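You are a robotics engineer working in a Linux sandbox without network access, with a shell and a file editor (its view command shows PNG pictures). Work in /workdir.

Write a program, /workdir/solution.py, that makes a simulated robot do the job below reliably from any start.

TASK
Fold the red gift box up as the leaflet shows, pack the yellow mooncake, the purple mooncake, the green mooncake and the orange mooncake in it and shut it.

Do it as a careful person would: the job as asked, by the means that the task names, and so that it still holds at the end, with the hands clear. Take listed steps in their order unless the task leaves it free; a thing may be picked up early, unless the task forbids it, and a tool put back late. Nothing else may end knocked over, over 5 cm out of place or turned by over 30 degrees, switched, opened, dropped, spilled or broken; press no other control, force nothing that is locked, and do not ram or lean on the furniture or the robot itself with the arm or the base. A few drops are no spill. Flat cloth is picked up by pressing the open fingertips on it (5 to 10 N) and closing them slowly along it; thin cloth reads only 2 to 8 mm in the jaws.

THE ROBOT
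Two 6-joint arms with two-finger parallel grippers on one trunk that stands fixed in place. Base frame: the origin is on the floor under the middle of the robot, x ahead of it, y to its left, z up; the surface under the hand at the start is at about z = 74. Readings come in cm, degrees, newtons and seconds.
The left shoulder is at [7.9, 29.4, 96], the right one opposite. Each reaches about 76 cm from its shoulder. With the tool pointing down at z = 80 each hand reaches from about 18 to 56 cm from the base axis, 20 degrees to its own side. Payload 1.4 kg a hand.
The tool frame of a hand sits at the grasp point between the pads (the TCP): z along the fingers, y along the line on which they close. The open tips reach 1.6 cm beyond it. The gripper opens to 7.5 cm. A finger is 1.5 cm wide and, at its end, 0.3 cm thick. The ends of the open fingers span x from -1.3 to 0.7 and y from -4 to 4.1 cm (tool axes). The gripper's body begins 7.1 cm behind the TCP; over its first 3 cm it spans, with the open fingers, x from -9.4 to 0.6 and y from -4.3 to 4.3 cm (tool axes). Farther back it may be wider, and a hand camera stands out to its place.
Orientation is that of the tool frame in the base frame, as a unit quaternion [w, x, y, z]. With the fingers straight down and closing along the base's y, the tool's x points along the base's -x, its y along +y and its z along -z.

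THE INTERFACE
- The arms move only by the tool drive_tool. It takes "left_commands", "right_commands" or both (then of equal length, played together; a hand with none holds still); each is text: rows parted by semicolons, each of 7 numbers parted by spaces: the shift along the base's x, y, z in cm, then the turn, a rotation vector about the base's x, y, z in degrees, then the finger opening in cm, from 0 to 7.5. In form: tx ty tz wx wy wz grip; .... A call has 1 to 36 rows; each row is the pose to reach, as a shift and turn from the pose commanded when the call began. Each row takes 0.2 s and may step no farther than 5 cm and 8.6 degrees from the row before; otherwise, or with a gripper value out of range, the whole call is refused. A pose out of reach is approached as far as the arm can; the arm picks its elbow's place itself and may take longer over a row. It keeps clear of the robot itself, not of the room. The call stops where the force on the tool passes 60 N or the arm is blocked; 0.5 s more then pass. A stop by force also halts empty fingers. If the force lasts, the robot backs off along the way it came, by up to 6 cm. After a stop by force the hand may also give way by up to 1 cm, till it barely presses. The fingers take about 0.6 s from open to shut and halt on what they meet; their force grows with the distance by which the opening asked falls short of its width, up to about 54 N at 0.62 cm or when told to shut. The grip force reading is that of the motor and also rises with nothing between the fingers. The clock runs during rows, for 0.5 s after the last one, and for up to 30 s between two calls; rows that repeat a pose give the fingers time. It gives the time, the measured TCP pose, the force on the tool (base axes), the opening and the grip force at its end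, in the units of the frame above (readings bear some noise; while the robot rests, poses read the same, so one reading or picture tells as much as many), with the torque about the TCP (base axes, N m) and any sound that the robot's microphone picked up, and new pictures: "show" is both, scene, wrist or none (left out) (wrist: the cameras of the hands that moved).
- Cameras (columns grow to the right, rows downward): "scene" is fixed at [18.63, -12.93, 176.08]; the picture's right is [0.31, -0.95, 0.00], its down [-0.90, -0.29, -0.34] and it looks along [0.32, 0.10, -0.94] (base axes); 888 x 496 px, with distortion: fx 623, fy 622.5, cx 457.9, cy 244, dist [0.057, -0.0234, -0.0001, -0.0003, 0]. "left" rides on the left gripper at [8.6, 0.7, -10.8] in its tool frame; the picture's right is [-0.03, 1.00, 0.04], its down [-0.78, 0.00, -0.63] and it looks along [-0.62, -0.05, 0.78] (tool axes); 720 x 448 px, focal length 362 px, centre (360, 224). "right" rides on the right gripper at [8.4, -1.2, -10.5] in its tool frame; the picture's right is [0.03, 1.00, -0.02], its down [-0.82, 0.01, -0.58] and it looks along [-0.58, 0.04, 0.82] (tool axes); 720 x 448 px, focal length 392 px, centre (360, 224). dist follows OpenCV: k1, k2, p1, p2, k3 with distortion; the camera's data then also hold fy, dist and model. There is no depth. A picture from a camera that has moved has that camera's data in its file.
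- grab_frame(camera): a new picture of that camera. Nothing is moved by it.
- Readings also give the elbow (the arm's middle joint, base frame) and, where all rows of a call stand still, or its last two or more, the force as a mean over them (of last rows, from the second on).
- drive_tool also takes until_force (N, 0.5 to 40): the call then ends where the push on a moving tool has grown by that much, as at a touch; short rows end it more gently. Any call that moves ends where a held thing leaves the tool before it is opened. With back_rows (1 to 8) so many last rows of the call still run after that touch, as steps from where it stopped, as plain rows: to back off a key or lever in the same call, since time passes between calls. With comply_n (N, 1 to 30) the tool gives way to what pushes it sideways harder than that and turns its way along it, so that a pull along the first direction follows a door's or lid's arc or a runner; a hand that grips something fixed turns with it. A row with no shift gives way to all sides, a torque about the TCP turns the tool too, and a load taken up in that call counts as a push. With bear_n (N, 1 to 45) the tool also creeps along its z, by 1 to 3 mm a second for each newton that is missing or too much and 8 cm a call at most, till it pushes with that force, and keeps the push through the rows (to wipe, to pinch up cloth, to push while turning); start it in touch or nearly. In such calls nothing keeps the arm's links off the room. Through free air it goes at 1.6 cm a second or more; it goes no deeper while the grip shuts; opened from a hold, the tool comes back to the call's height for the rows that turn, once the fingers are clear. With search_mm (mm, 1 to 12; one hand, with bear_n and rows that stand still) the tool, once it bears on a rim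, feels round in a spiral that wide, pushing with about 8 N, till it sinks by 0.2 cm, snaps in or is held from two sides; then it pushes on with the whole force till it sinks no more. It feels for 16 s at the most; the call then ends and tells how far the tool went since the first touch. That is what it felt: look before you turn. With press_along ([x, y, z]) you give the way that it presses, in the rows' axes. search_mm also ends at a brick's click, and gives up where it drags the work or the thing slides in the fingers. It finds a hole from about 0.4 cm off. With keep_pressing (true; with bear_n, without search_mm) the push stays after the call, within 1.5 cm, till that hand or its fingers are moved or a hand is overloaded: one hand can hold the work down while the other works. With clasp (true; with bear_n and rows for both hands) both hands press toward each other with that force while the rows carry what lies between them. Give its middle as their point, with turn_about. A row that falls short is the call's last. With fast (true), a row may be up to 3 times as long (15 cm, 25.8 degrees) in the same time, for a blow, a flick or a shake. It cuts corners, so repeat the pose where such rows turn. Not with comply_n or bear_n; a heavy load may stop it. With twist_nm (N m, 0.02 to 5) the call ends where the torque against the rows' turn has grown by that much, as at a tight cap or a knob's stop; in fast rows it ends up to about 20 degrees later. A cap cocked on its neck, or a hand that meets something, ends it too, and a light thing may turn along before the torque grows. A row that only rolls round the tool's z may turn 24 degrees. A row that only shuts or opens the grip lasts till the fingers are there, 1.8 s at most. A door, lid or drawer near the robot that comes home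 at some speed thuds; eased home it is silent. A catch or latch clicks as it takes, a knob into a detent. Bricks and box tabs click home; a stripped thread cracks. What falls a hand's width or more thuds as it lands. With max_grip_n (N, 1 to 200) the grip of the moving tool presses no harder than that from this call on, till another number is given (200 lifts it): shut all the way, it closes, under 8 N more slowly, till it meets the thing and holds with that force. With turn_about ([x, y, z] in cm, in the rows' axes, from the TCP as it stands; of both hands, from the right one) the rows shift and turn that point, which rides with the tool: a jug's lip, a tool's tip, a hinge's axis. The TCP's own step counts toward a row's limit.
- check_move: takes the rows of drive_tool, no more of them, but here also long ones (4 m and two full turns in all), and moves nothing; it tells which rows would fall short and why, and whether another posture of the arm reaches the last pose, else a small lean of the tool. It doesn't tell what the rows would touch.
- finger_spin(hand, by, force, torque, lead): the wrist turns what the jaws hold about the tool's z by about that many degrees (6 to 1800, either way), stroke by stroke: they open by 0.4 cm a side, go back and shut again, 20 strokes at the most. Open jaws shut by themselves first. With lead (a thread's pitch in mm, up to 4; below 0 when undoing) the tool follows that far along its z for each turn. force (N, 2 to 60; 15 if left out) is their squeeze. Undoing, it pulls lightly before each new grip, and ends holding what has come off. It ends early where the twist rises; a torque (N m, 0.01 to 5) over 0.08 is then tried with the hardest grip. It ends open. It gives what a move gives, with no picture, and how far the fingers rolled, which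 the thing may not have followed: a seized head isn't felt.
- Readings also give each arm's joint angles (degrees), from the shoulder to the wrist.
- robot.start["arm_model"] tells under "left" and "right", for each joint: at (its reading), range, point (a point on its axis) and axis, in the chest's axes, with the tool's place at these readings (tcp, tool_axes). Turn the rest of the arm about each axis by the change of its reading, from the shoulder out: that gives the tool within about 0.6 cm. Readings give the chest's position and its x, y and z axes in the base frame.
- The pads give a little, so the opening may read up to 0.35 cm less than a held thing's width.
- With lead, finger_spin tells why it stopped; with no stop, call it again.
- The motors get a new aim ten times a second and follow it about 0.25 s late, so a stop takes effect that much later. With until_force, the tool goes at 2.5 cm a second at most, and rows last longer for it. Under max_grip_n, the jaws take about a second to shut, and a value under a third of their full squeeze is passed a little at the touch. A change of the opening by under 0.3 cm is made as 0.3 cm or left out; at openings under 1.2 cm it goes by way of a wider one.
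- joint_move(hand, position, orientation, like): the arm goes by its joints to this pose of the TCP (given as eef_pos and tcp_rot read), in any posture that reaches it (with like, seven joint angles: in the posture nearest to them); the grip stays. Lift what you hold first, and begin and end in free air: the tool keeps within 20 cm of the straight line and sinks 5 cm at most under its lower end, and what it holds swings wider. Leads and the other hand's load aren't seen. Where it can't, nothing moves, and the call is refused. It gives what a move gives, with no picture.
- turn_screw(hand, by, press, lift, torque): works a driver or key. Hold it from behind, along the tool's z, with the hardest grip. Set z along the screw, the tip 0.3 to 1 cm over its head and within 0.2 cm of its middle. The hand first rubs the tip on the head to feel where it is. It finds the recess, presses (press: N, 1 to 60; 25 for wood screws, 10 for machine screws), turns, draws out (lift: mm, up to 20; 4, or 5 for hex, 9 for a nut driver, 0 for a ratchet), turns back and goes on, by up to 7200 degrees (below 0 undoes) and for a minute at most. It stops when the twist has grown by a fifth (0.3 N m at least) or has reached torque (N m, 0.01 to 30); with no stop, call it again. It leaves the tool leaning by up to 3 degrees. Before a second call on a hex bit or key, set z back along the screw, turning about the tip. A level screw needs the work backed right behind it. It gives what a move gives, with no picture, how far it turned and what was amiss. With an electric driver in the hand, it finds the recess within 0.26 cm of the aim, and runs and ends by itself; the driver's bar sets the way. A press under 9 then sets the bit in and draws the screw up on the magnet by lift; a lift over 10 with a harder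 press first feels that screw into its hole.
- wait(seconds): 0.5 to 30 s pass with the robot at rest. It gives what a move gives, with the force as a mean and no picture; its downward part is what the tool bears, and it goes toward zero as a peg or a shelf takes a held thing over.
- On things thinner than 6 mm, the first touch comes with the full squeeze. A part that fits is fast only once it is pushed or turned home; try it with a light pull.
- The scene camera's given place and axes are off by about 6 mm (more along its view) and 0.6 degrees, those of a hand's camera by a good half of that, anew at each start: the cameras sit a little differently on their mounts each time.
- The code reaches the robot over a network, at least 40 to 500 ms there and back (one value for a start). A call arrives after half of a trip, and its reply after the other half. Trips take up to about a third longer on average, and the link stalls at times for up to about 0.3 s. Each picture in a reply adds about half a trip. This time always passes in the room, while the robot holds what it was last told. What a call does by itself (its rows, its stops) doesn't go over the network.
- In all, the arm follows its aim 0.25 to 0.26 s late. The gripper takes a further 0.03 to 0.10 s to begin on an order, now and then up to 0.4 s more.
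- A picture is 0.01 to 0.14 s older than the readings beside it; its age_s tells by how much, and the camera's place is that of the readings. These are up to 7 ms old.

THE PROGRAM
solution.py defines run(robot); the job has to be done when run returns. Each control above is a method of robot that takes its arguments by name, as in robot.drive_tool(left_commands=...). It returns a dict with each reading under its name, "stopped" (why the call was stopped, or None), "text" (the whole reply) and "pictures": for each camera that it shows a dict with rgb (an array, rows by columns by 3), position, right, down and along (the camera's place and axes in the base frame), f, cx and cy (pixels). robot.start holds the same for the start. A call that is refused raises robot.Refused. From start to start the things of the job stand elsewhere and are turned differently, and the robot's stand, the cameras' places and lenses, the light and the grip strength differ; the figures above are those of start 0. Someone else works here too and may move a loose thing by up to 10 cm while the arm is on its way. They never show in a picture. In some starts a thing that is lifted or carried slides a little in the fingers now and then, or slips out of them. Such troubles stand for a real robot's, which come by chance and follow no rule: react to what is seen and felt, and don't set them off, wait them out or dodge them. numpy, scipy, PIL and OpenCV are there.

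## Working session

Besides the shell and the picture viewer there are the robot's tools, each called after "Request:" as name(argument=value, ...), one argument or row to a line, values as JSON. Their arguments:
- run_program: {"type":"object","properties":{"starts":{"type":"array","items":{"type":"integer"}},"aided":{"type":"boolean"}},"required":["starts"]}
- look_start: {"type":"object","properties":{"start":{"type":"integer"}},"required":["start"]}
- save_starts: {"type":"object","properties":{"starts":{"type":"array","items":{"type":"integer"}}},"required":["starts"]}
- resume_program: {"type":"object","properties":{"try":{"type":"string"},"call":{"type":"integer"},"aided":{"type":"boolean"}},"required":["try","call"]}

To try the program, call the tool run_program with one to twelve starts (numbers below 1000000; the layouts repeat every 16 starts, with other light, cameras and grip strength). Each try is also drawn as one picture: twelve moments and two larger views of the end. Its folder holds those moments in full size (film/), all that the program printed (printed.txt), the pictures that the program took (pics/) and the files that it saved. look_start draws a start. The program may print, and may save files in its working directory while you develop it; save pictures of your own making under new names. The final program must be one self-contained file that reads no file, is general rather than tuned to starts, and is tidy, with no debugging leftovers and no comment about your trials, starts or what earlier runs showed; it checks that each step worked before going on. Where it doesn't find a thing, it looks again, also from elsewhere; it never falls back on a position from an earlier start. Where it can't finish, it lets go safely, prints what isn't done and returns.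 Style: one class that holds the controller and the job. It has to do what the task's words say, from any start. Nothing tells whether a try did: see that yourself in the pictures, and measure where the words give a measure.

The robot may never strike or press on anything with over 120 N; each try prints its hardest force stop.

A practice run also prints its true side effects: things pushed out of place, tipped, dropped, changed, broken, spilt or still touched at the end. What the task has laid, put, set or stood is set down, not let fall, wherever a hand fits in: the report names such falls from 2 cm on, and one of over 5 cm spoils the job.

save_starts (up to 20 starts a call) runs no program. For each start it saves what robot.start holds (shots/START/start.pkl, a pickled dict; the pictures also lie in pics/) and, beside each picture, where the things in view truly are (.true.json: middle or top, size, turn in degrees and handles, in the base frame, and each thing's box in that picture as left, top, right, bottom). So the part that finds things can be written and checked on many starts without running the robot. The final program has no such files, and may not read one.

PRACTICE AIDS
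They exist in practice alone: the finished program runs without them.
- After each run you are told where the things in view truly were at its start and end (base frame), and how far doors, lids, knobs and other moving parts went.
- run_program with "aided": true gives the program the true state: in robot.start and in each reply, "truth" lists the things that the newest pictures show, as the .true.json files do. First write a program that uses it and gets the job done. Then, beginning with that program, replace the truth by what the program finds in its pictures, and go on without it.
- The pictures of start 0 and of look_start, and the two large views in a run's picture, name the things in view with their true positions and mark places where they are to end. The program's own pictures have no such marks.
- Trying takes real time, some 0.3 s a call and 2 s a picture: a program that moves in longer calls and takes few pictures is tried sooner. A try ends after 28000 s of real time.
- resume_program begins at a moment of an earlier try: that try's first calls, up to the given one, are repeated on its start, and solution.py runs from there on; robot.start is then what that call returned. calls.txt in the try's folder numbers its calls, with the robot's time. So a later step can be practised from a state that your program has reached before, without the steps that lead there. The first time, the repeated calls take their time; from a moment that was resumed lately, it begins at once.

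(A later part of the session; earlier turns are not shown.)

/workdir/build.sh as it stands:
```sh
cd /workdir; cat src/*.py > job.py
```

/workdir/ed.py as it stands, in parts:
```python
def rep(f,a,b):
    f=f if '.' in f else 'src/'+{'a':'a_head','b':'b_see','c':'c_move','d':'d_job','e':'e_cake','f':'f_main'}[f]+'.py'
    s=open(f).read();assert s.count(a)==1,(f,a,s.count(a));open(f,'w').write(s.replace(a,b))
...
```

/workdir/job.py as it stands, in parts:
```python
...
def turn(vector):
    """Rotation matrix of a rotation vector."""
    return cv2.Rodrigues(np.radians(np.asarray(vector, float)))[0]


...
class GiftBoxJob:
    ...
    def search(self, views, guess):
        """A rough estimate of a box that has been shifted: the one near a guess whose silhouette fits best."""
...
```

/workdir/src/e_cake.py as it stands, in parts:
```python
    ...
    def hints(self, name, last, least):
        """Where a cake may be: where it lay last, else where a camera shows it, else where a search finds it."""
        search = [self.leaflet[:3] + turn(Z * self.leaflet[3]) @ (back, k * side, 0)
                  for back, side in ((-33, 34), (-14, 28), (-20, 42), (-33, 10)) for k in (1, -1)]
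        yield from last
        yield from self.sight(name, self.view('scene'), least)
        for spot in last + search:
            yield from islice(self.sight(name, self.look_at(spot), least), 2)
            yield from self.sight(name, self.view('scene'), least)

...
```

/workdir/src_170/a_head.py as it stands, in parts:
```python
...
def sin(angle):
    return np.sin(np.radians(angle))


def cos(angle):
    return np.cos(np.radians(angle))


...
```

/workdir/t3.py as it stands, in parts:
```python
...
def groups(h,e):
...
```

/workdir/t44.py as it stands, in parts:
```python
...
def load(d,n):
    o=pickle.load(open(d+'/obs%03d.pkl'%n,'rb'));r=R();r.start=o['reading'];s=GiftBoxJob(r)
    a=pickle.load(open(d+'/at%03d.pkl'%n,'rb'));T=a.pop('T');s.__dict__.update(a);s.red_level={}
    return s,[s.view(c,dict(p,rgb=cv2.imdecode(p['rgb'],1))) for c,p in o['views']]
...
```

View /workdir/v/m.png

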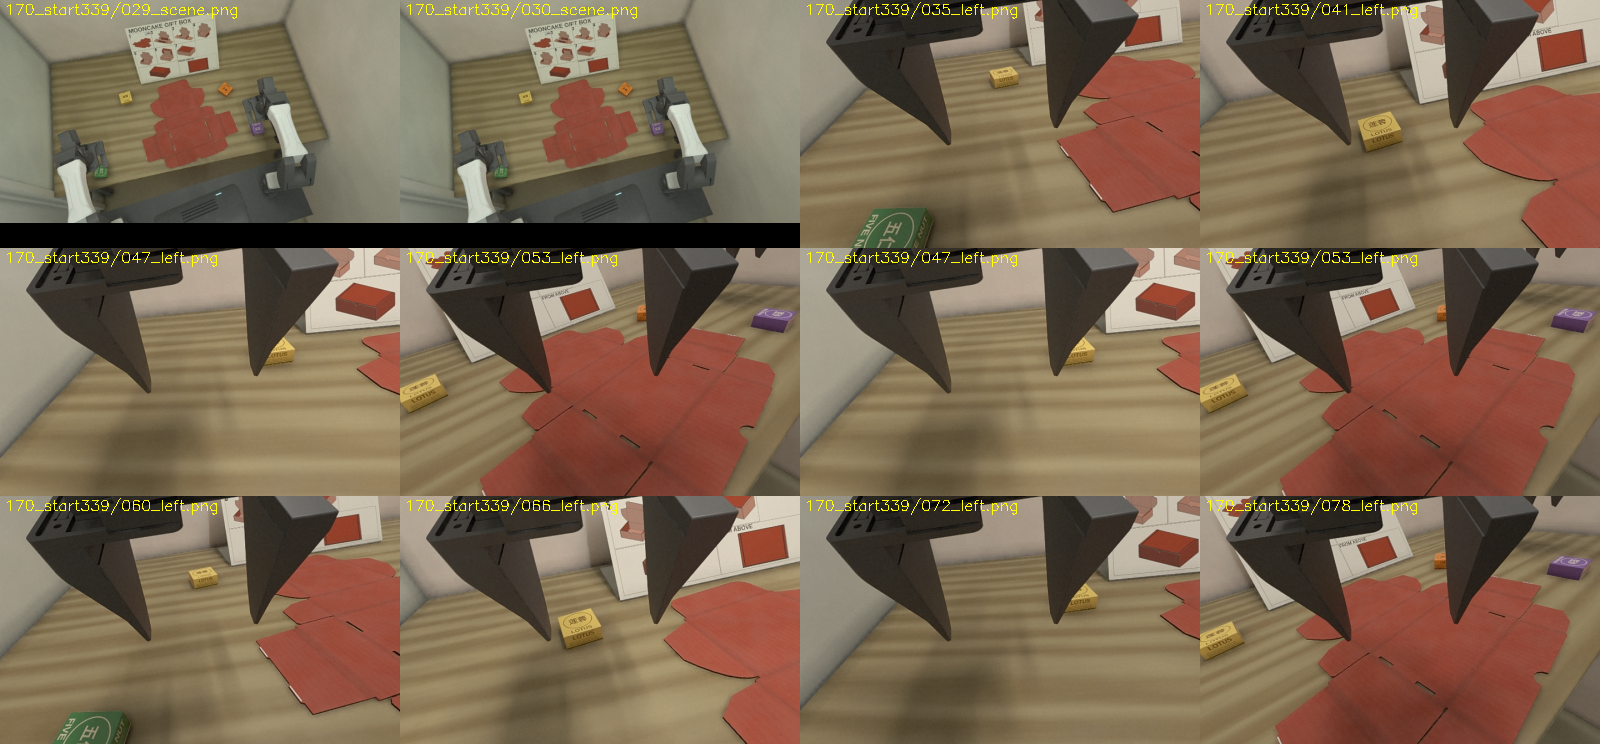

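View /workdir/v/pk170.png

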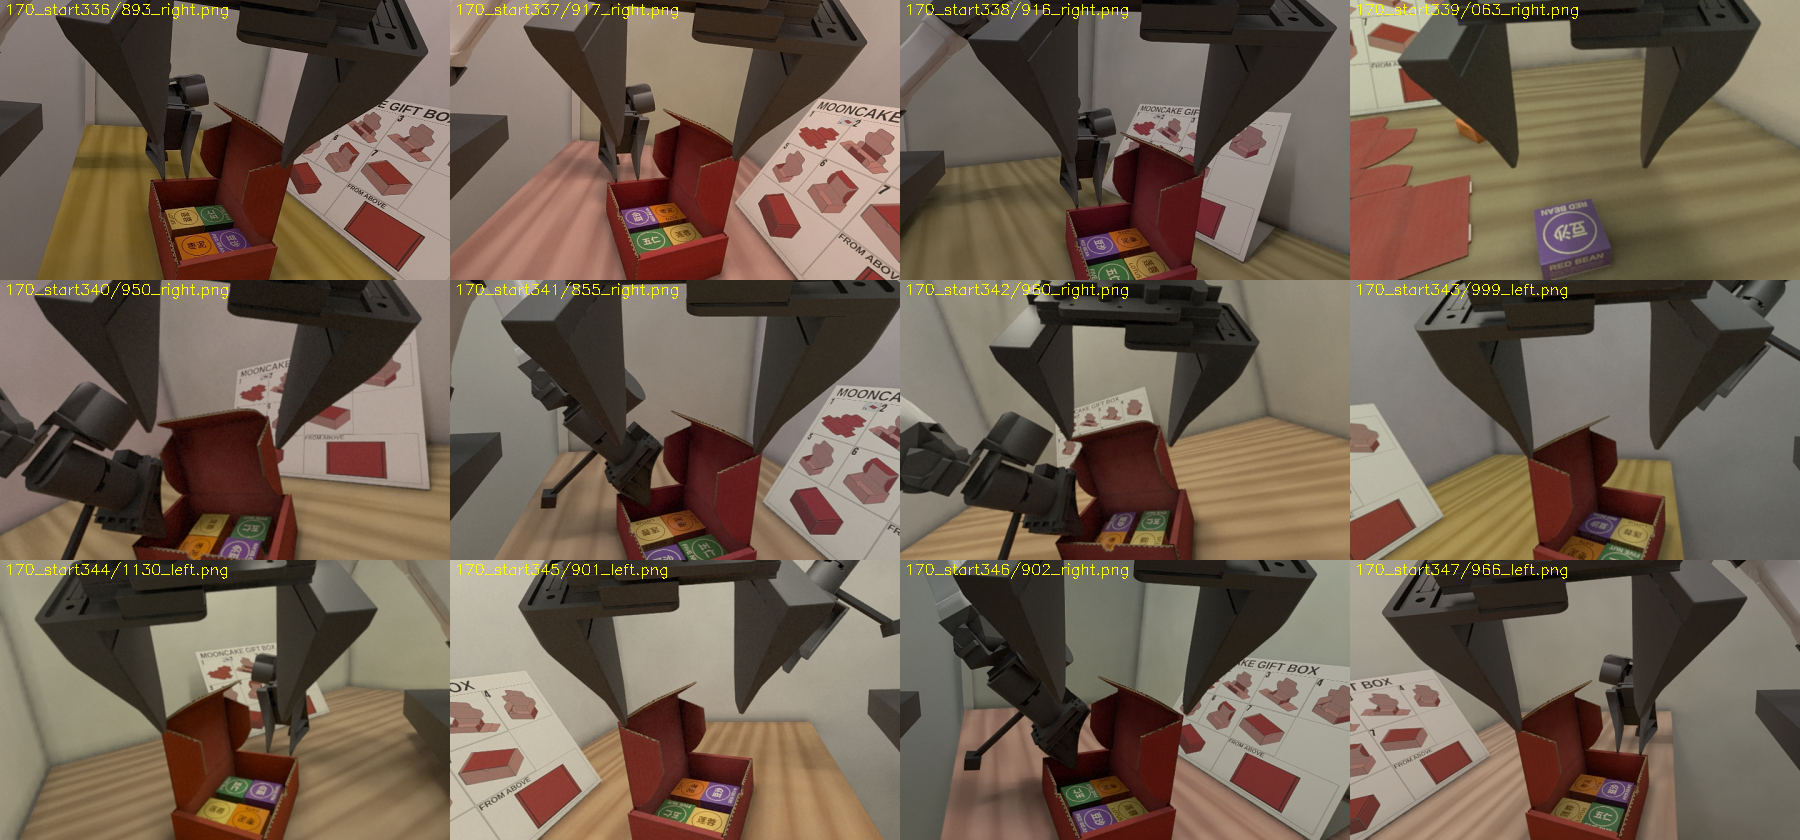

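```bash
cd /workdir; python3 mont.py 3 600 runs/170_start339/pics/0{00,36,42,48,54}_scene.png $(ls runs/170_start336/pics/*.png | sort -t/ -k4 -n | tail -1); grep -n "def squares" -A34 src/b_see.py | cut -c1-190; grep -n "table_front" src/*.py | cut -c1-210; grep -n "def make_room" -A30 src/*.py | cut -c1-190; grep -n "def survey" -A40 src/*.py | cut -c1-190
```

```text
404:    def squares(self, view, middle, span, step, sizes, headings):
405-        """Square tops in the colour of a cake around a point, the clearest first."""
406-        pose, found = self.camera_pose(self.state, view), []
407-        image = np.log(view.picture['rgb'].astype(np.float32) + 15)
408-        grid = np.moveaxis(np.mgrid[-span:span:step, -span:span:step], 0, -1)
409-        length, margin = 2 * int(2.2 / step) + 1, max(1.5, .17 / step)
410-        for heading in headings:
411-            points = middle + grid @ turn(Z * heading)[:, :2].T
412-            pixels = project(view.picture, pose, points + CAKE_HEIGHT * Z)
413-            top = sample(image, pixels)
414-            shown = (sample(view.free, pixels) > 0) & ((points - pose[0]) @ pose[1][:, 2] > 5)
415-            shown = cv2.blur(shown.astype(np.float32), (int(6 / step),) * 2) > .85
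416-            bands = cv2.blur(top, (length, 1)), cv2.blur(top, (1, length))
417-            for size in sizes:
418-                inner, outer = (np.array([np.roll(band, k * round(size / 2 / step + out), axis)
419-                                          for axis, band in enumerate(bands) for k in (1, -1)]) for out in (-margin, margin))
420-                edges = np.minimum(np.linalg.norm(inner - outer, axis=-1), 1)
421-                blotches = np.linalg.norm(inner - inner.mean(0), axis=-1).mean(0)
422-                score = (1.6 * edges.min(0) + .4 * edges.mean(0) - 2 * blotches) * shown
423-                for i, j in np.argwhere((score > .28) & (score == cv2.dilate(score, np.ones((length, length))))):
424-                    hue, saturation = self.tint(view.camera, np.exp(inner[:, i, j]) - 15)
425-                    stands_out = (inner - outer)[:, i, j, 0].min() > .03
426-                    if saturation > .15 if hue > CAKE_HUES['green'][0] else saturation > .45 and stands_out:
427-                        found.append(Square(score[i, j], np.r_[points[i, j], heading], size, hue))
428-        found.sort(key=lambda square: -square.score)
429-        return [square for i, square in enumerate(found)
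430-                if all(np.linalg.norm(square.place[:2] - other.place[:2]) > 4 for other in found[:i])]
431-
src/b_see.py:31:        self.table_front = None
src/d_job.py:52:        self.table_front = self.on_table(self.obstacles('left')[0].data)[:, 0].min() + 2
src/e_cake.py:25:            if (self.table_front - 10 < back < 25 * (abs(side) > LEAFLET_HALF + 5) and abs(side) < TABLE_HALF
src/e_cake.py:253:        for back, side in np.mgrid[self.table_front + 6:5:2, -54:55:2].reshape(2, -1).T:
src/e_cake.py:258:                    + 10 * max(0, self.table_front + 4 + abs(side) / 10 - back))
src/f_main.py:47:                    + max(0, self.table_front - 6 - corners.min()) ** 2 / 4 + max(0, corners.max()) ** 2 * 2)
src/f_main.py:95:    def make_room(self):
src/f_main.py-96-        for name in CAKE_HUES:
src/f_main.py-97-            self.locate(name)
src/f_main.py-98-        boxes = self.state[:4].copy(), self.bench()
src/f_main.py-99-        for name in sorted(self.cakes, key=lambda name: self.intrusion(self.cakes[name], boxes)):
src/f_main.py-100-            self.until(f'move the {name} mooncake aside', lambda: name in self.cleared, lambda: self.set_aside(name, boxes), 4)
src/f_main.py-101-
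src/f_main.py-102-    def fold_end_walls(self):
src/f_main.py-103-        self.expect()
src/f_main.py-104-        self.inspect(self.nearer_hand(self.state), 'back wall')
src/f_main.py-105-        hand = self.first = max(SIDE, key=self.wing_room)
src/f_main.py-106-        if self.wing_room(hand) < 4:
src/f_main.py-107-            hand = self.first = min(SIDE, key=lambda hand: abs(self.on_table(shoulder(hand))[1]))
src/f_main.py-108-            dragger = max(SIDE, key=self.side_room)
src/f_main.py-109-            self.bring_to(self.flat_bench(dragger, hand), self.drag_blank, dragger, 2)
src/f_main.py-110-        self.bend('back wall', 25, lambda: self.lift_back_wall(hand))
src/f_main.py-111-        self.bring_to(self.bench([hand], 26), self.slide_blank, hand)
src/f_main.py-112-        self.bend('back wall', 50, lambda: self.push_back_wall(hand))
src/f_main.py-113-        self.bring_to(self.bench([hand]), self.slide_blank, hand)
src/f_main.py-114-        self.release()
src/f_main.py-115-        self.bend('front wall', 30, lambda: self.lift_front_wall(max(SIDE, key=self.front_room)))
src/f_main.py-116-        self.bend('front wall', 72, lambda: self.fold_front_wall(OTHER[hand]))
src/f_main.py-117-
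src/f_main.py-118-    def front_room(self, hand):
src/f_main.py-119-        return (self.room(hand, Way(np.array([-11, 4.3, 3]), tool(-90, 32, -35), 7), self.things(), 9)
src/f_main.py-120-                + 2 * self.side_room(OTHER[hand]))
src/f_main.py-121-
src/f_main.py-122-    def side_room(self, hand):
src/f_main.py-123-        return self.room(hand, self.on_side_flap(37, 3.6, 4), self.things(), 9)
src/f_main.py-124-
src/f_main.py-125-    def wing_room(self, hand):
src/d_job.py:31:    def survey(self):
src/d_job.py-32-        """Finds the blank and learns, by looking at it from several sides, where the hands truly are."""
src/d_job.py-33-        self.first_look()
src/d_job.py-34-        self.park('right')
src/d_job.py-35-        seen = []
src/d_job.py-36-        for hand in SIDE:
src/d_job.py-37-            views = []
src/d_job.py-38-            for yaw, ahead, inward, distance in ((-10, 20, 25, 30), (-65, 25, 0, 30), (-30, 25, -15, 34), (15, 10, 25, 34)):
src/d_job.py-39-                self.travel(hand, self.roomiest(hand, [
src/d_job.py-40-                    self.gazing(tool(yaw - SIDE[hand] * self.state[3] - round_by, ahead, inward), (x, 3, 0), distance)
src/d_job.py-41-                    for x in (5, 10) for round_by in (0, 25, -25, 50)]))
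src/d_job.py-42-                views.append(self.view(hand))
src/d_job.py-43-                self.observe(views=views[-1:])
src/d_job.py-44-            self.find_fingertips(views)
src/d_job.py-45-            self.travel(hand, Way((38, 30, 99), tool(-25, 30), 7.5), WORLD)
src/d_job.py-46-            seen.append(self.view(hand))
src/d_job.py-47-            self.park(hand)
src/d_job.py-48-        seen.append(self.view('scene'))
src/d_job.py-49-        if self.observe(views=seen[-1:]) < .5:
src/d_job.py-50-            raise Unfinished('the blank is not to be seen')
src/d_job.py-51-        self.find_leaflet(seen)
src/d_job.py-52-        self.table_front = self.on_table(self.obstacles('left')[0].data)[:, 0].min() + 2
src/d_job.py-53-
src/d_job.py-54-    def hold_down(self, hand, at, axes, grip, force):
src/d_job.py-55-        """Pins the card to the table."""
src/d_job.py-56-        spot = np.array([*at, CARD])
src/d_job.py-57-        self.travel(hand, Way(spot + 4 * Z, axes, grip))
src/d_job.py-58-        self.move(hand, Way(spot + Z), Way(spot), Way(), Way(push=-force * Z), speed=1)
src/d_job.py-59-        self.holding.add(hand)
src/d_job.py-60-
src/d_job.py-61-    def hold_floor(self, hand, wall=90):
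src/d_job.py-62-        """Pins the box by its floor, clear of the lid up to this angle of the back wall."""
src/d_job.py-63-        ways = [Way(np.array([x, 3, CARD]), tool(yaw, ahead, inward), 0, -24 * Z) for x in (-1, -3) for ahead in (25, 35)
src/d_job.py-64-                for yaw, inward in ((-45, 0), (-15, 0), (-50, -15), (-75, -15), (-75, -28), (-100, -28), (-100, 0))]
src/d_job.py-65-        way = self.roomiest(hand, ways, 4.5, angles={'back wall': wall})
src/d_job.py-66-        self.hold_down(hand, way.at[:2], way.axes, way.grip, 24)
src/d_job.py-67-
src/d_job.py-68-    def slide_box(self, hand, goal):
src/d_job.py-69-        """Slides the box, which the hand has pinched, over the table to a place."""
src/d_job.py-70-        start, push = self.state[:4].copy(), self.frame(hand)[1].T @ self.push[hand]
src/d_job.py-71-        self.move(hand, Way(push=0 * Z))
```

View /workdir/v/m.png

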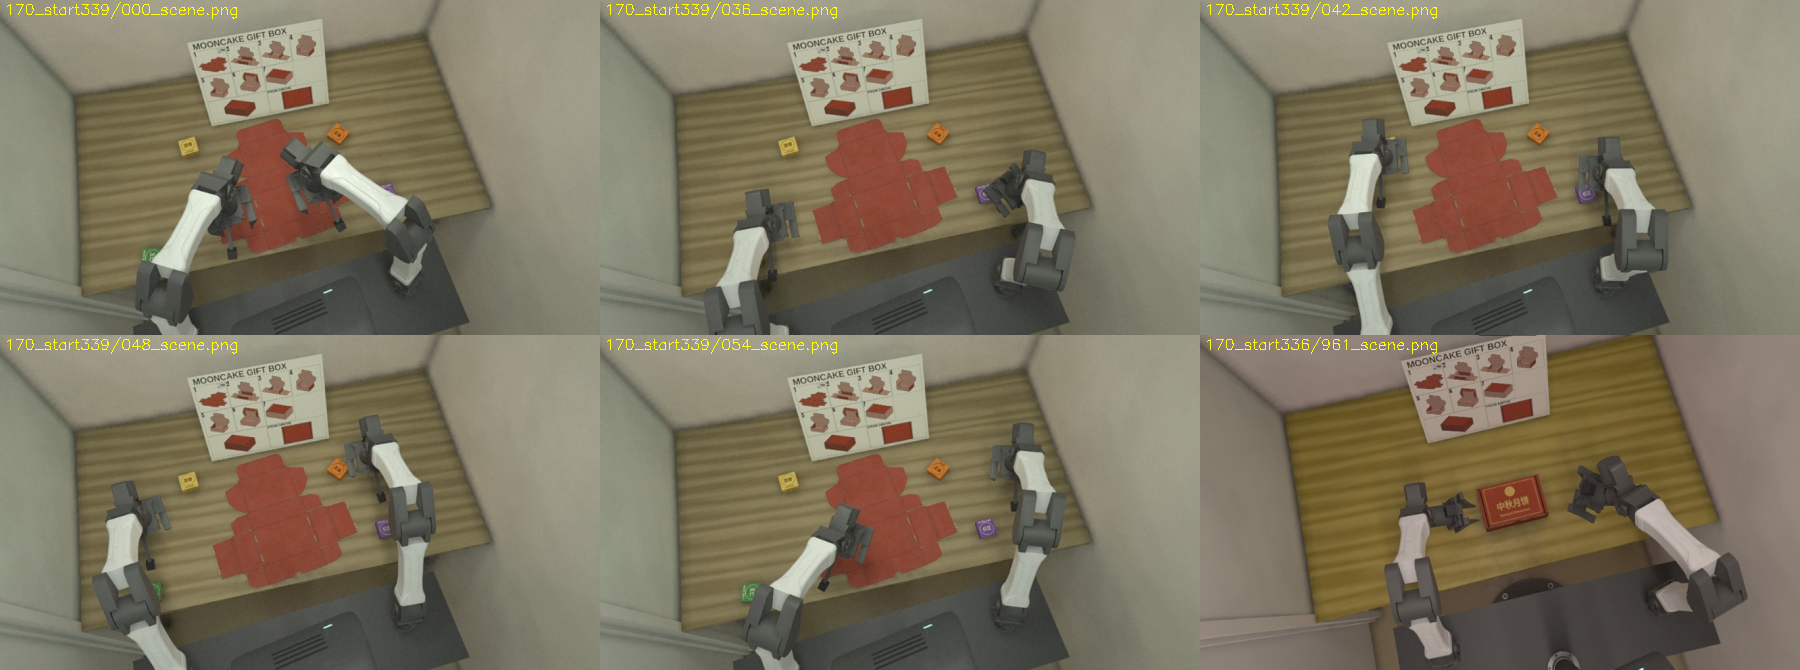

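```bash
cd /workdir; cat go.sh; ls shots | head -40 | tr '\n' ' '; python3 - <<'E'
import json,glob,numpy as np
f=sorted(glob.glob('shots/3/pics/*scene*.true.json'))
print(f); print(open(f[0]).read()[:1500])
E
```

```text
# usage: go.sh "step;step" [try call]
cd /workdir; sh build.sh; python3 -c "import job" || exit 1
R=None; [ -n "$2" ] && R="('$2',$3)"
cat > solution.py <<EOT
import sys; sys.path.insert(0,'/workdir')
from dev import *
def run(robot): Dev(robot).go("""$1""".split(';'),$R)
EOT
0 1 10 11 12 13 14 15 16 17 18 19 2 20 21 22 23 232 3 4 5 6 7 8 9 ['shots/3/pics/000_scene.true.json']
{"time_s": 0.0, "things": [{"name": "red gift box", "centre": [41.1, -5.2, 75.0], "size": [19.6, 12.8, 0.3], "yaw": -87.0, "tilt": 0, "foot_top_z": [74.9, 75.2], "box": [355, 196, 432, 280]}, {"name": "yellow mooncake", "centre": [69.1, 21.0, 76.2], "size": [5.6, 5.6, 2.5], "yaw": -87.0, "tilt": 0, "foot_top_z": [74.9, 77.4], "box": [356, 71, 389, 104]}, {"name": "red gift box inside", "top": [41.5, -5.2, 75.2], "size": [15.2, 10.1], "yaw": -87.0}, {"name": "purple mooncake", "centre": [35.0, -37.3, 76.2], "size": [5.6, 5.6, 2.5], "yaw": 88.0, "tilt": 0, "foot_top_z": [74.9, 77.4], "box": [506, 316, 544, 354]}, {"name": "green mooncake", "centre": [35.6, 38.4, 76.2], "size": [5.6, 5.6, 2.5], "yaw": 167.0, "tilt": 0, "foot_top_z": [74.9, 77.4]}, {"name": "orange mooncake", "centre": [59.6, -29.0, 76.2], "size": [5.6, 5.6, 2.5], "yaw": 36.0, "tilt": 0, "foot_top_z": [74.9, 77.4], "box": [528, 205, 558, 234]}, {"name": "red gift box right front ear", "centre": [32.4, -18.1, 75.0], "handles": [[33.0, -20.4, 75.0]], "moves": "turns", "axis": [-1.0, -0.06, 0.0], "pivot": [32.0, -15.2, 75.0], "now": -0.0, "shut_open": [90.0, 0.0]}, {"name": "red gift box right outer wall", "centre": [41.9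, -18.2, 75.0], "moves": "turns", "axis": [-1.0, -0.06, 0.0], "pivot": [41.7, -15.0, 75.0], "now": 0.0, "shut_open": [90.0, 0.0], "box": [461, 241, 481, 297]}, {"name": "red gift box right wall top", "centre": [42.1, -21.6, 75.0], "moves": "turns", "axis": [-1.0, -0.06, 0.0], "pivot": [42.0, -21.3, 
```

```bash
cd /workdir; python3 - <<'E'
import json,glob,numpy as np
for s in range(16):
    th={}
    for f in glob.glob(f'shots/{s}/pics/*.true.json'):
        for t in json.load(open(f))['things']: th[t['name']]=t
    lf=[t for n,t in th.items() if 'leaflet' in n or 'instruction' in n]
    if not lf: print(s,[n for n in th if 'box' not in n]); continue
    l=lf[0]; a=np.radians((l['yaw']+45)%90-45); R=np.array([[np.cos(a),-np.sin(a)],[np.sin(a),np.cos(a)]])
    print(s,l['centre'][:2],round(np.degrees(a)),[(n[0],*np.round((np.array(t['centre'][:2])-l['centre'][:2])@R).astype(int).tolist(), round(t['centre'][0])) for n,t in th.items() if n.endswith('mooncake')])
E
grep -n "def roomiest" -A16 src/c_move.py | cut -c1-190; grep -n "def travel" -A34 src/c_move.py | cut -c1-190;  grep -n "def until" -A22 src/*.py | cut -c1-190; grep -n "^TRUNK" src/a_head.py; grep -n "def go" -A40 dev.py | cut -c1-170
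```

```text
0 ['yellow mooncake', 'purple mooncake', 'green mooncake', 'orange mooncake']
1 ['yellow mooncake', 'purple mooncake', 'green mooncake', 'orange mooncake']
2 ['yellow mooncake', 'purple mooncake', 'green mooncake', 'orange mooncake']
3 ['yellow mooncake', 'purple mooncake', 'green mooncake', 'orange mooncake']
4 ['yellow mooncake', 'purple mooncake', 'green mooncake', 'orange mooncake']
5 ['yellow mooncake', 'purple mooncake', 'green mooncake', 'orange mooncake']
6 ['yellow mooncake', 'purple mooncake', 'green mooncake', 'orange mooncake']
7 ['yellow mooncake', 'purple mooncake', 'green mooncake', 'orange mooncake']
8 [54.3, -49.0] -37 [('y', -50, 26, 30), ('g', -25, 26, 50), ('o', -33, -39, 4)]
9 ['yellow mooncake', 'purple mooncake', 'green mooncake', 'orange mooncake']
10 ['yellow mooncake', 'purple mooncake', 'green mooncake', 'orange mooncake']
11 ['yellow mooncake', 'purple mooncake', 'green mooncake', 'orange mooncake']
12 ['yellow mooncake', 'purple mooncake', 'green mooncake', 'orange mooncake']
13 ['yellow mooncake', 'purple mooncake', 'green mooncake', 'orange mooncake']
14 ['yellow mooncake', 'purple mooncake', 'green mooncake', 'orange mooncake']
15 ['yellow mooncake', 'purple mooncake', 'green mooncake', 'orange mooncake']
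70:    def roomiest(self, hand, ways, bare=0, place=None, angles=None):
71-        """The first of the poses that leave the most room."""
72-        obstacles = self.obstacles(hand, angles)
73-        return max(ways, key=lambda way: round(self.room(hand, way, obstacles, bare, place), 1))
74-
75-    def give(self, hand, motors, push):
76-        """How far the soft joints give under a push."""
77-        arm = links(hand, motors)[3][1] @ self.contact[hand]
78-        return np.degrees(jacobian(hand, motors).T @ np.r_[push + .6 * Z, np.cross(arm, push * Z)] / 100 / STIFFNESS)
79-
80-    def command(self, hand, motors, push):
81-        """The pose to ask for: beyond the wanted one by what the joints stick, sag and give."""
82-        friction = np.array([.3, .3 + .024 * np.linalg.norm(jacobian(hand, motors)[:2, 0]), .9, 1.05, .85, 1])
83-        aim = motors + friction * self.drag[hand] + self.give(hand, motors, push) + self.trim[hand]
84-        tip, axes = links(hand, np.clip(aim, LOWEST - 2, HIGHEST + 2))[3]
85-        return tip - TCP_TO_TIP * axes[:, 2], axes
86-
237:    def travel(self, hand, way, place=None):
238-        """Brings the hand to a waypoint, round whatever stands between; an idle other hand makes way."""
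239-        if hand in self.holding:
240-            self.let_go(hand)
241-        grip, goal = self.grip[hand] if way.grip is None else way.grip, self.solve(hand, way, place)
242-        self.idle.discard(hand)
243-        path, gaps = self.route(hand, goal, grip)
244-        other = self.body(OTHER[hand])
245-        near = min((cdist(body[:, :3], other[:, :3]) - body[:, 3:] - other[:, 3]).min()
246-                   for body in (self.body(hand, *row) for row in path[len(path) // 3:]))
247-        if near < 4 and OTHER[hand] in self.idle:
248-            self.park(OTHER[hand])
249-            path, gaps = self.route(hand, goal, grip)
250-        if gaps[[0, 2, 3]].min() < -1:
251-            raise Unfinished(f'the {hand} hand has no free way')
252-        self.trim[hand], self.contact[hand] = np.zeros(6), np.zeros(3)
253-        self.play(hand, [(*row, np.zeros(3)) for row in path])
254-        if hand in self.adrift:
255-            self.regain(hand)
src/f_main.py:4:    def until(self, aim, done, action, tries=3):
src/f_main.py-5-        """Repeats an action until its aim is met; after a mishap the hands let go and the box is found anew."""
src/f_main.py-6-        mishap = False
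src/f_main.py-7-        for tries_left in range(tries, -1, -1):
src/f_main.py-8-            try:
src/f_main.py-9-                if mishap:
src/f_main.py-10-                    self.clear_hands()
src/f_main.py-11-                    self.refind()
src/f_main.py-12-                    self.inspect(self.first, 'back wall')
src/f_main.py-13-                if done():
src/f_main.py-14-                    return
src/f_main.py-15-                if tries_left:
src/f_main.py-16-                    mishap = False
src/f_main.py-17-                    action()
src/f_main.py-18-            except Unfinished as trouble:
src/f_main.py-19-                print(f'In trying to {aim}, {trouble}.')
src/f_main.py-20-                mishap = True
src/f_main.py-21-        raise Unfinished(f'I could not {aim}')
src/f_main.py-22-
src/f_main.py-23-    def clear_hands(self):
src/f_main.py-24-        """Sets down and lets go of everything; a hand that is hindered tries again after the other."""
src/f_main.py-25-        for hand in sorted(SIDE, key=lambda hand: hand in self.holding) * 2:
src/f_main.py-26-            try:
94:TRUNK = np.array([[-10, -43.7, 76.5], [17.6, 43.7, 86.8]])      # with the gap that the robot keeps
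64:    def go(s,steps,resume=None):
65-        if resume:
66-            d=pickle.load(open('/workdir/runs/%s/at%03d.pkl'%resume,'rb'));d.pop('T');d.pop('fresh');s.__dict__.update(d)
67-            s.adrift=set(SIDE)
68-        for st in steps:
69-            s.log('==',st,'from call',s.n,'t',s.reading['t'])
70-            try: exec(st,dict(globals(),s=s))
71-            except Exception: s.log('EXC',repr(sys.exc_info()[1]),[(f.name,f.lineno) for f in traceback.extract_tb(sys.exc_info()[2])][2:]);break
72-            s.mark()
73-        s.last={};s.log('END',s.n,'t%d'%s.reading['t'],s.tru(0))
74-    def refind(s):
75-        s.log('NOTE refind',s.n);super().refind()
76-    def mark(s):
77-        pickle.dump({k:v for k,v in s.__dict__.items() if k not in('robot','f','reading')},open('at%03d.pkl'%s.n,'wb'))
78-    def measure(s,view,place,*a):
79-        r=super().measure(view,place,*a);T=[(np.linalg.norm(place[:2]-e['centre'][:2]),k,e) for k,e in s.T.items() if 'cake' in k]
80-        if T: d,k,e=min(T,key=lambda t:t[0]);s.log(' %3d MEAS'%s.n,k[:3],'d%.1f'%d,'%.2f err %s y%.0f sz%.1f h%d'%(r.score,fm(r.place[:2]-e['centre'][:2]),wrap(r.place
81-        return r
82-    def lies_at(s,*a):
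83-        r=super().lies_at(*a)
84-        if not r: s.log('NOTE not in box',s.n)
85-        return r
86-    def until(s,aim,done,action,*a):
87-        k=[]
88-        def act():
89-            s.log('--',aim,s.n,'AGAIN%d'%len(k) if k else '');s.mark();k.append(1)
90-            try: return action()
91-            except Unfinished as e: s.log('NOTE',s.n,str(e)[:90]);raise
92-        super().until(aim,done,act,*a)
93-    def wall(s,h,tag):
94-        o,t,i=[s.T[h+' '+n]['now'] for n in SIDE_WALL]
95-        s.log('  W',tag,'w%.2f'%s.width(h),o,t,'Y%.3f'%(9.8+6.3*cos(o)+.7*cos(o+t)+6.4*cos(o+t+i)),'z%.3f'%(6.3*sin(o)+.7*sin(o+t)+6.4*sin(o+t+i)-.15*abs(cos(o+t+i))),
96-    def dwell(s,*a):
97-        super().dwell(*a);f=sys._getframe(1)
98-        if f.f_code.co_name=='seat_tabs' and s.T: s.wall(f.f_locals['hand'],fm(s.push[f.f_locals['hand']]))
99-    def snap(s,h,name,target,half=40):
100-        v=s.view(h);P=s.frame(h)[0]+s.frame(h)[1]@target;px=project(v.picture,s.camera_pose(s.state,v),P)
101-        im=cv2.getRectSubPix(v.picture['rgb'],(3*half,2*half),tuple(map(float,px)))
102-        cv2.imwrite(name+'.png',cv2.resize(im,(600,400),interpolation=cv2.INTER_CUBIC)[...,::-1])
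103-ALL='s.survey();s.make_room();s.fold_end_walls();s.fold_ears();s.fold_side_walls();s.pack_cakes();s.fold_lid_flaps();s.close_box()'
104-def _tap(s,h,o):
```

```bash
cd /workdir; cat > cov.py <<'E'
import json,glob,pickle,re,numpy as np,sys
from job import *
import dev
best={}
for f in glob.glob('runs/*_start*/at*.pkl'):
    r,s=map(int,re.search(r'runs/(\d+)_start(\d+)',f).groups()[:2]); n=int(re.search(r'at(\d+)',f).group(1))
    if n<40 and r>best.get(s%16,(0,))[0]: best[s%16]=(r,f)
for s in sorted(best):
    d=pickle.load(open(best[s][1],'rb'));L=d['leaflet'];tf=d['table_front']
    th={}
    for f in glob.glob(f'shots/{s}/pics/*.true.json'):
        for t in json.load(open(f))['things']: th[t['name']]=t
    print(s,best[s][0],np.round(L).astype(int).tolist(),round(tf),[(n[0],*np.round((np.array(t['centre'])-L[:3])@turn(Z*L[3]))[:2].astype(int).tolist()) for n,t in th.items() if n.endswith('mooncake')],
      [np.round(L[:3]+turn(Z*L[3])@(tf+4,k,0))[:2].astype(int).tolist() for k in (40,22,-22,-40)])
E
timeout 100 python3 cov.py | cut -c1-230; grep -n "def obstacles" -A22 src/*.py | cut -c1-170
```

```text
src/c_move.py:50:    def obstacles(self, hand, angles=None):
src/c_move.py-51-        turns, shifts = panel_frames(self.bent(angles))
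src/c_move.py-52-        card = np.einsum('pij,pj->pi', turns[FACES[0], :, :2], FACES[1]) + shifts[FACES[0]]
src/c_move.py-53-        return cKDTree(card), np.vstack([self.body(OTHER[hand]), self.cake_spheres()])
src/c_move.py-54-
src/c_move.py-55-    def things(self, but=None):
src/c_move.py-56-        """The obstacles without a cake and without the other arm, which can make way."""
src/c_move.py-57-        return self.obstacles('left')[0], np.vstack([np.zeros(4), self.cake_spheres(but)])
src/c_move.py-58-
src/c_move.py-59-    def room(self, hand, way, obstacles, bare=0, place=None):
src/c_move.py-60-        """How freely a hand takes a pose: its least gap, less what it misses the pose by."""
src/c_move.py-61-        motors = self.solve(hand, way, place)
src/c_move.py-62-        at, axes = self.tip(hand, motors, place)
src/c_move.py-63-        miss = 3 * np.linalg.norm(at - way.at) + np.linalg.norm(turn_of(axes @ way.axes.T)) / 5
src/c_move.py-64-        gap = min(self.clearance(hand, motors, way.grip, obstacles, bare).min(), 2)
src/c_move.py-65-        if way.push is not None:
src/c_move.py-66-            asked = motors + self.give(hand, motors, self.frame(hand, place)[1] @ way.push)
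src/c_move.py-67-            gap = min(gap, self.clearance(hand, asked, way.grip, obstacles)[3])
src/c_move.py-68-        return gap - miss
src/c_move.py-69-
src/c_move.py-70-    def roomiest(self, hand, ways, bare=0, place=None, angles=None):
src/c_move.py-71-        """The first of the poses that leave the most room."""
src/c_move.py-72-        obstacles = self.obstacles(hand, angles)Traceback (most recent call last):
  File "/workdir/cov.py", line 13, in <module>
    print(s,best[s][0],np.round(L).astype(int).tolist(),round(tf),[(n[0],*np.round((np.array(t['centre'])-L[:3])@turn(Z*L[3]))[:2].astype(int).tolist()) for n,t in th.items() if n.endswith('mooncake')],
                                                        ~~~~~^^^^
TypeError: type NoneType doesn't define __round__ method
```

```bash
cd /workdir; sed -i "s/if n<40 and r>/if 27<n<60 and r>/; s/tf=d\['table_front'\]/tf=d.get('table_front') or -99/" cov.py; timeout 100 python3 cov.py 2>&1| cut -c1-230
```

```text
0 161 [72, 4, 74, 0] -42 [('y', -24, 27), ('p', -13, -30), ('g', -22, 38), ('o', -41, -25)] [[35, 44], [34, 26], [34, -18], [34, -36]]
1 169 [62, -10, 73, -16] -49 [('y', -4, -35), ('p', -37, 35), ('g', -14, -30), ('o', -15, 44)] [[30, 41], [25, 24], [12, -19], [7, -36]]
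2 137 [62, 12, 75, 18] -44 [('y', -23, -23), ('p', -27, 30), ('g', -36, -31), ('o', -8, 31)] [[12, 38], [17, 21], [31, -21], [37, -38]]
3 169 [74, -10, 75, -1] -43 [('y', -5, 31), ('p', -39, -28), ('g', -39, 48), ('o', -14, -19)] [[35, 30], [35, 12], [34, -32], [34, -50]]
4 158 [68, -8, 73, -14] -46 [('y', -21, 22), ('p', -21, -31), ('g', -35, -22), ('o', -33, 37)] [[37, 41], [33, 23], [22, -19], [18, -37]]
5 169 [68, -12, 75, -10] -48 [('y', -37, 39), ('p', -27, -43), ('g', -17, -24), ('o', -22, 24)] [[31, 35], [28, 17], [21, -26], [17, -44]]
6 169 [78, 24, 73, 14] -49 [('y', -19, -41), ('p', -19, 28), ('g', -27, -29), ('o', -33, 25)] [[25, 52], [29, 35], [40, -8], [44, -25]]
7 169 [76, 26, 75, 15] -47 [('y', -7, 28), ('p', -37, -38), ('g', -11, -19), ('o', -21, 24)] [[24, 53], [28, 36], [40, -7], [45, -24]]
8 169 [46, -44, 74, -37] -42 [('y', -40, 27), ('g', -15, 27), ('o', -24, -38)] [[39, 11], [29, -4], [2, -39], [-9, -53]]
9 159 [66, 18, 74, 12] -43 [('y', -29, 35), ('p', -17, -41), ('g', -37, 30), ('o', -23, -26)] [[20, 49], [23, 32], [32, -11], [36, -29]]
10 169 [74, 4, 74, 0] -49 [('y', -35, -35), ('p', -15, -32), ('g', -32, 23), ('o', -23, 23)] [[29, 44], [29, 26], [29, -18], [29, -36]]
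11 169 [82, 10, 74, 3] -49 [('y', -39, 33), ('p', -35, -35), ('g', -22, 36), ('o', -36, -27)] [[34, 47], [35, 29], [38, -15], [39, -33]]
12 141 [70, -18, 73, -11] -43 [('y', -22, -30), ('p', -10, -21), ('g', -34, 33), ('o', -26, 35)] [[39, 29], [36, 11], [27, -32], [24, -50]]
13 169 [64, 12, 75, 7] -44 [('y', -31, -24), ('p', -12, 38), ('g', -18, -22), ('o', -20, 25)] [[19, 47], [22, 29], [27, -15], [29, -33]]
14 169 [76, 4, 73, 0] -49 [('y', -45, 31), ('p', -28, 34), ('g', -16, -29), ('o', -39, -29)] [[32, 44], [32, 26], [31, -18], [31, -36]]
15 141 [64, -10, 75, -2] -43 [('y', -38, 30), ('p', -30, -36), ('g', -19, -26), ('o', -26, 37)] [[26, 31], [26, 13], [24, -31], [23, -49]]
```

```bash
cd /workdir; cat > p171.py <<'E'
from ed import *
rep('e', """                  for back, side in ((-33, 34), (-14, 28), (-20, 42), (-33, 10)) for k in (1, -1)]
""", """                  for back, side in ((-33, 34), (-14, 28), (-20, 42), (-33, 10)) for k in (1, -1)]
        under_arms = [np.array([x, k * y, self.state[2]]) for x, y in ((32, 39), (26, 24)) for k in (1, -1)]
""")
rep('e', "for spot in last + search:", "for spot in last + search + under_arms:")
E
grep -q under_arms src/e_cake.py || PYTHONPATH=. python3 p171.py; diff src/e_cake.py src_170/e_cake.py; sh go.sh "s.survey();list(s.hints('green',[],9));s.locate('green')"
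```

```text
94d93
<         under_arms = [np.array([x, k * y, self.state[2]]) for x, y in ((32, 39), (26, 24)) for k in (1, -1)]
97c96
<         for spot in last + search + under_arms:
---
>         for spot in last + search:
```

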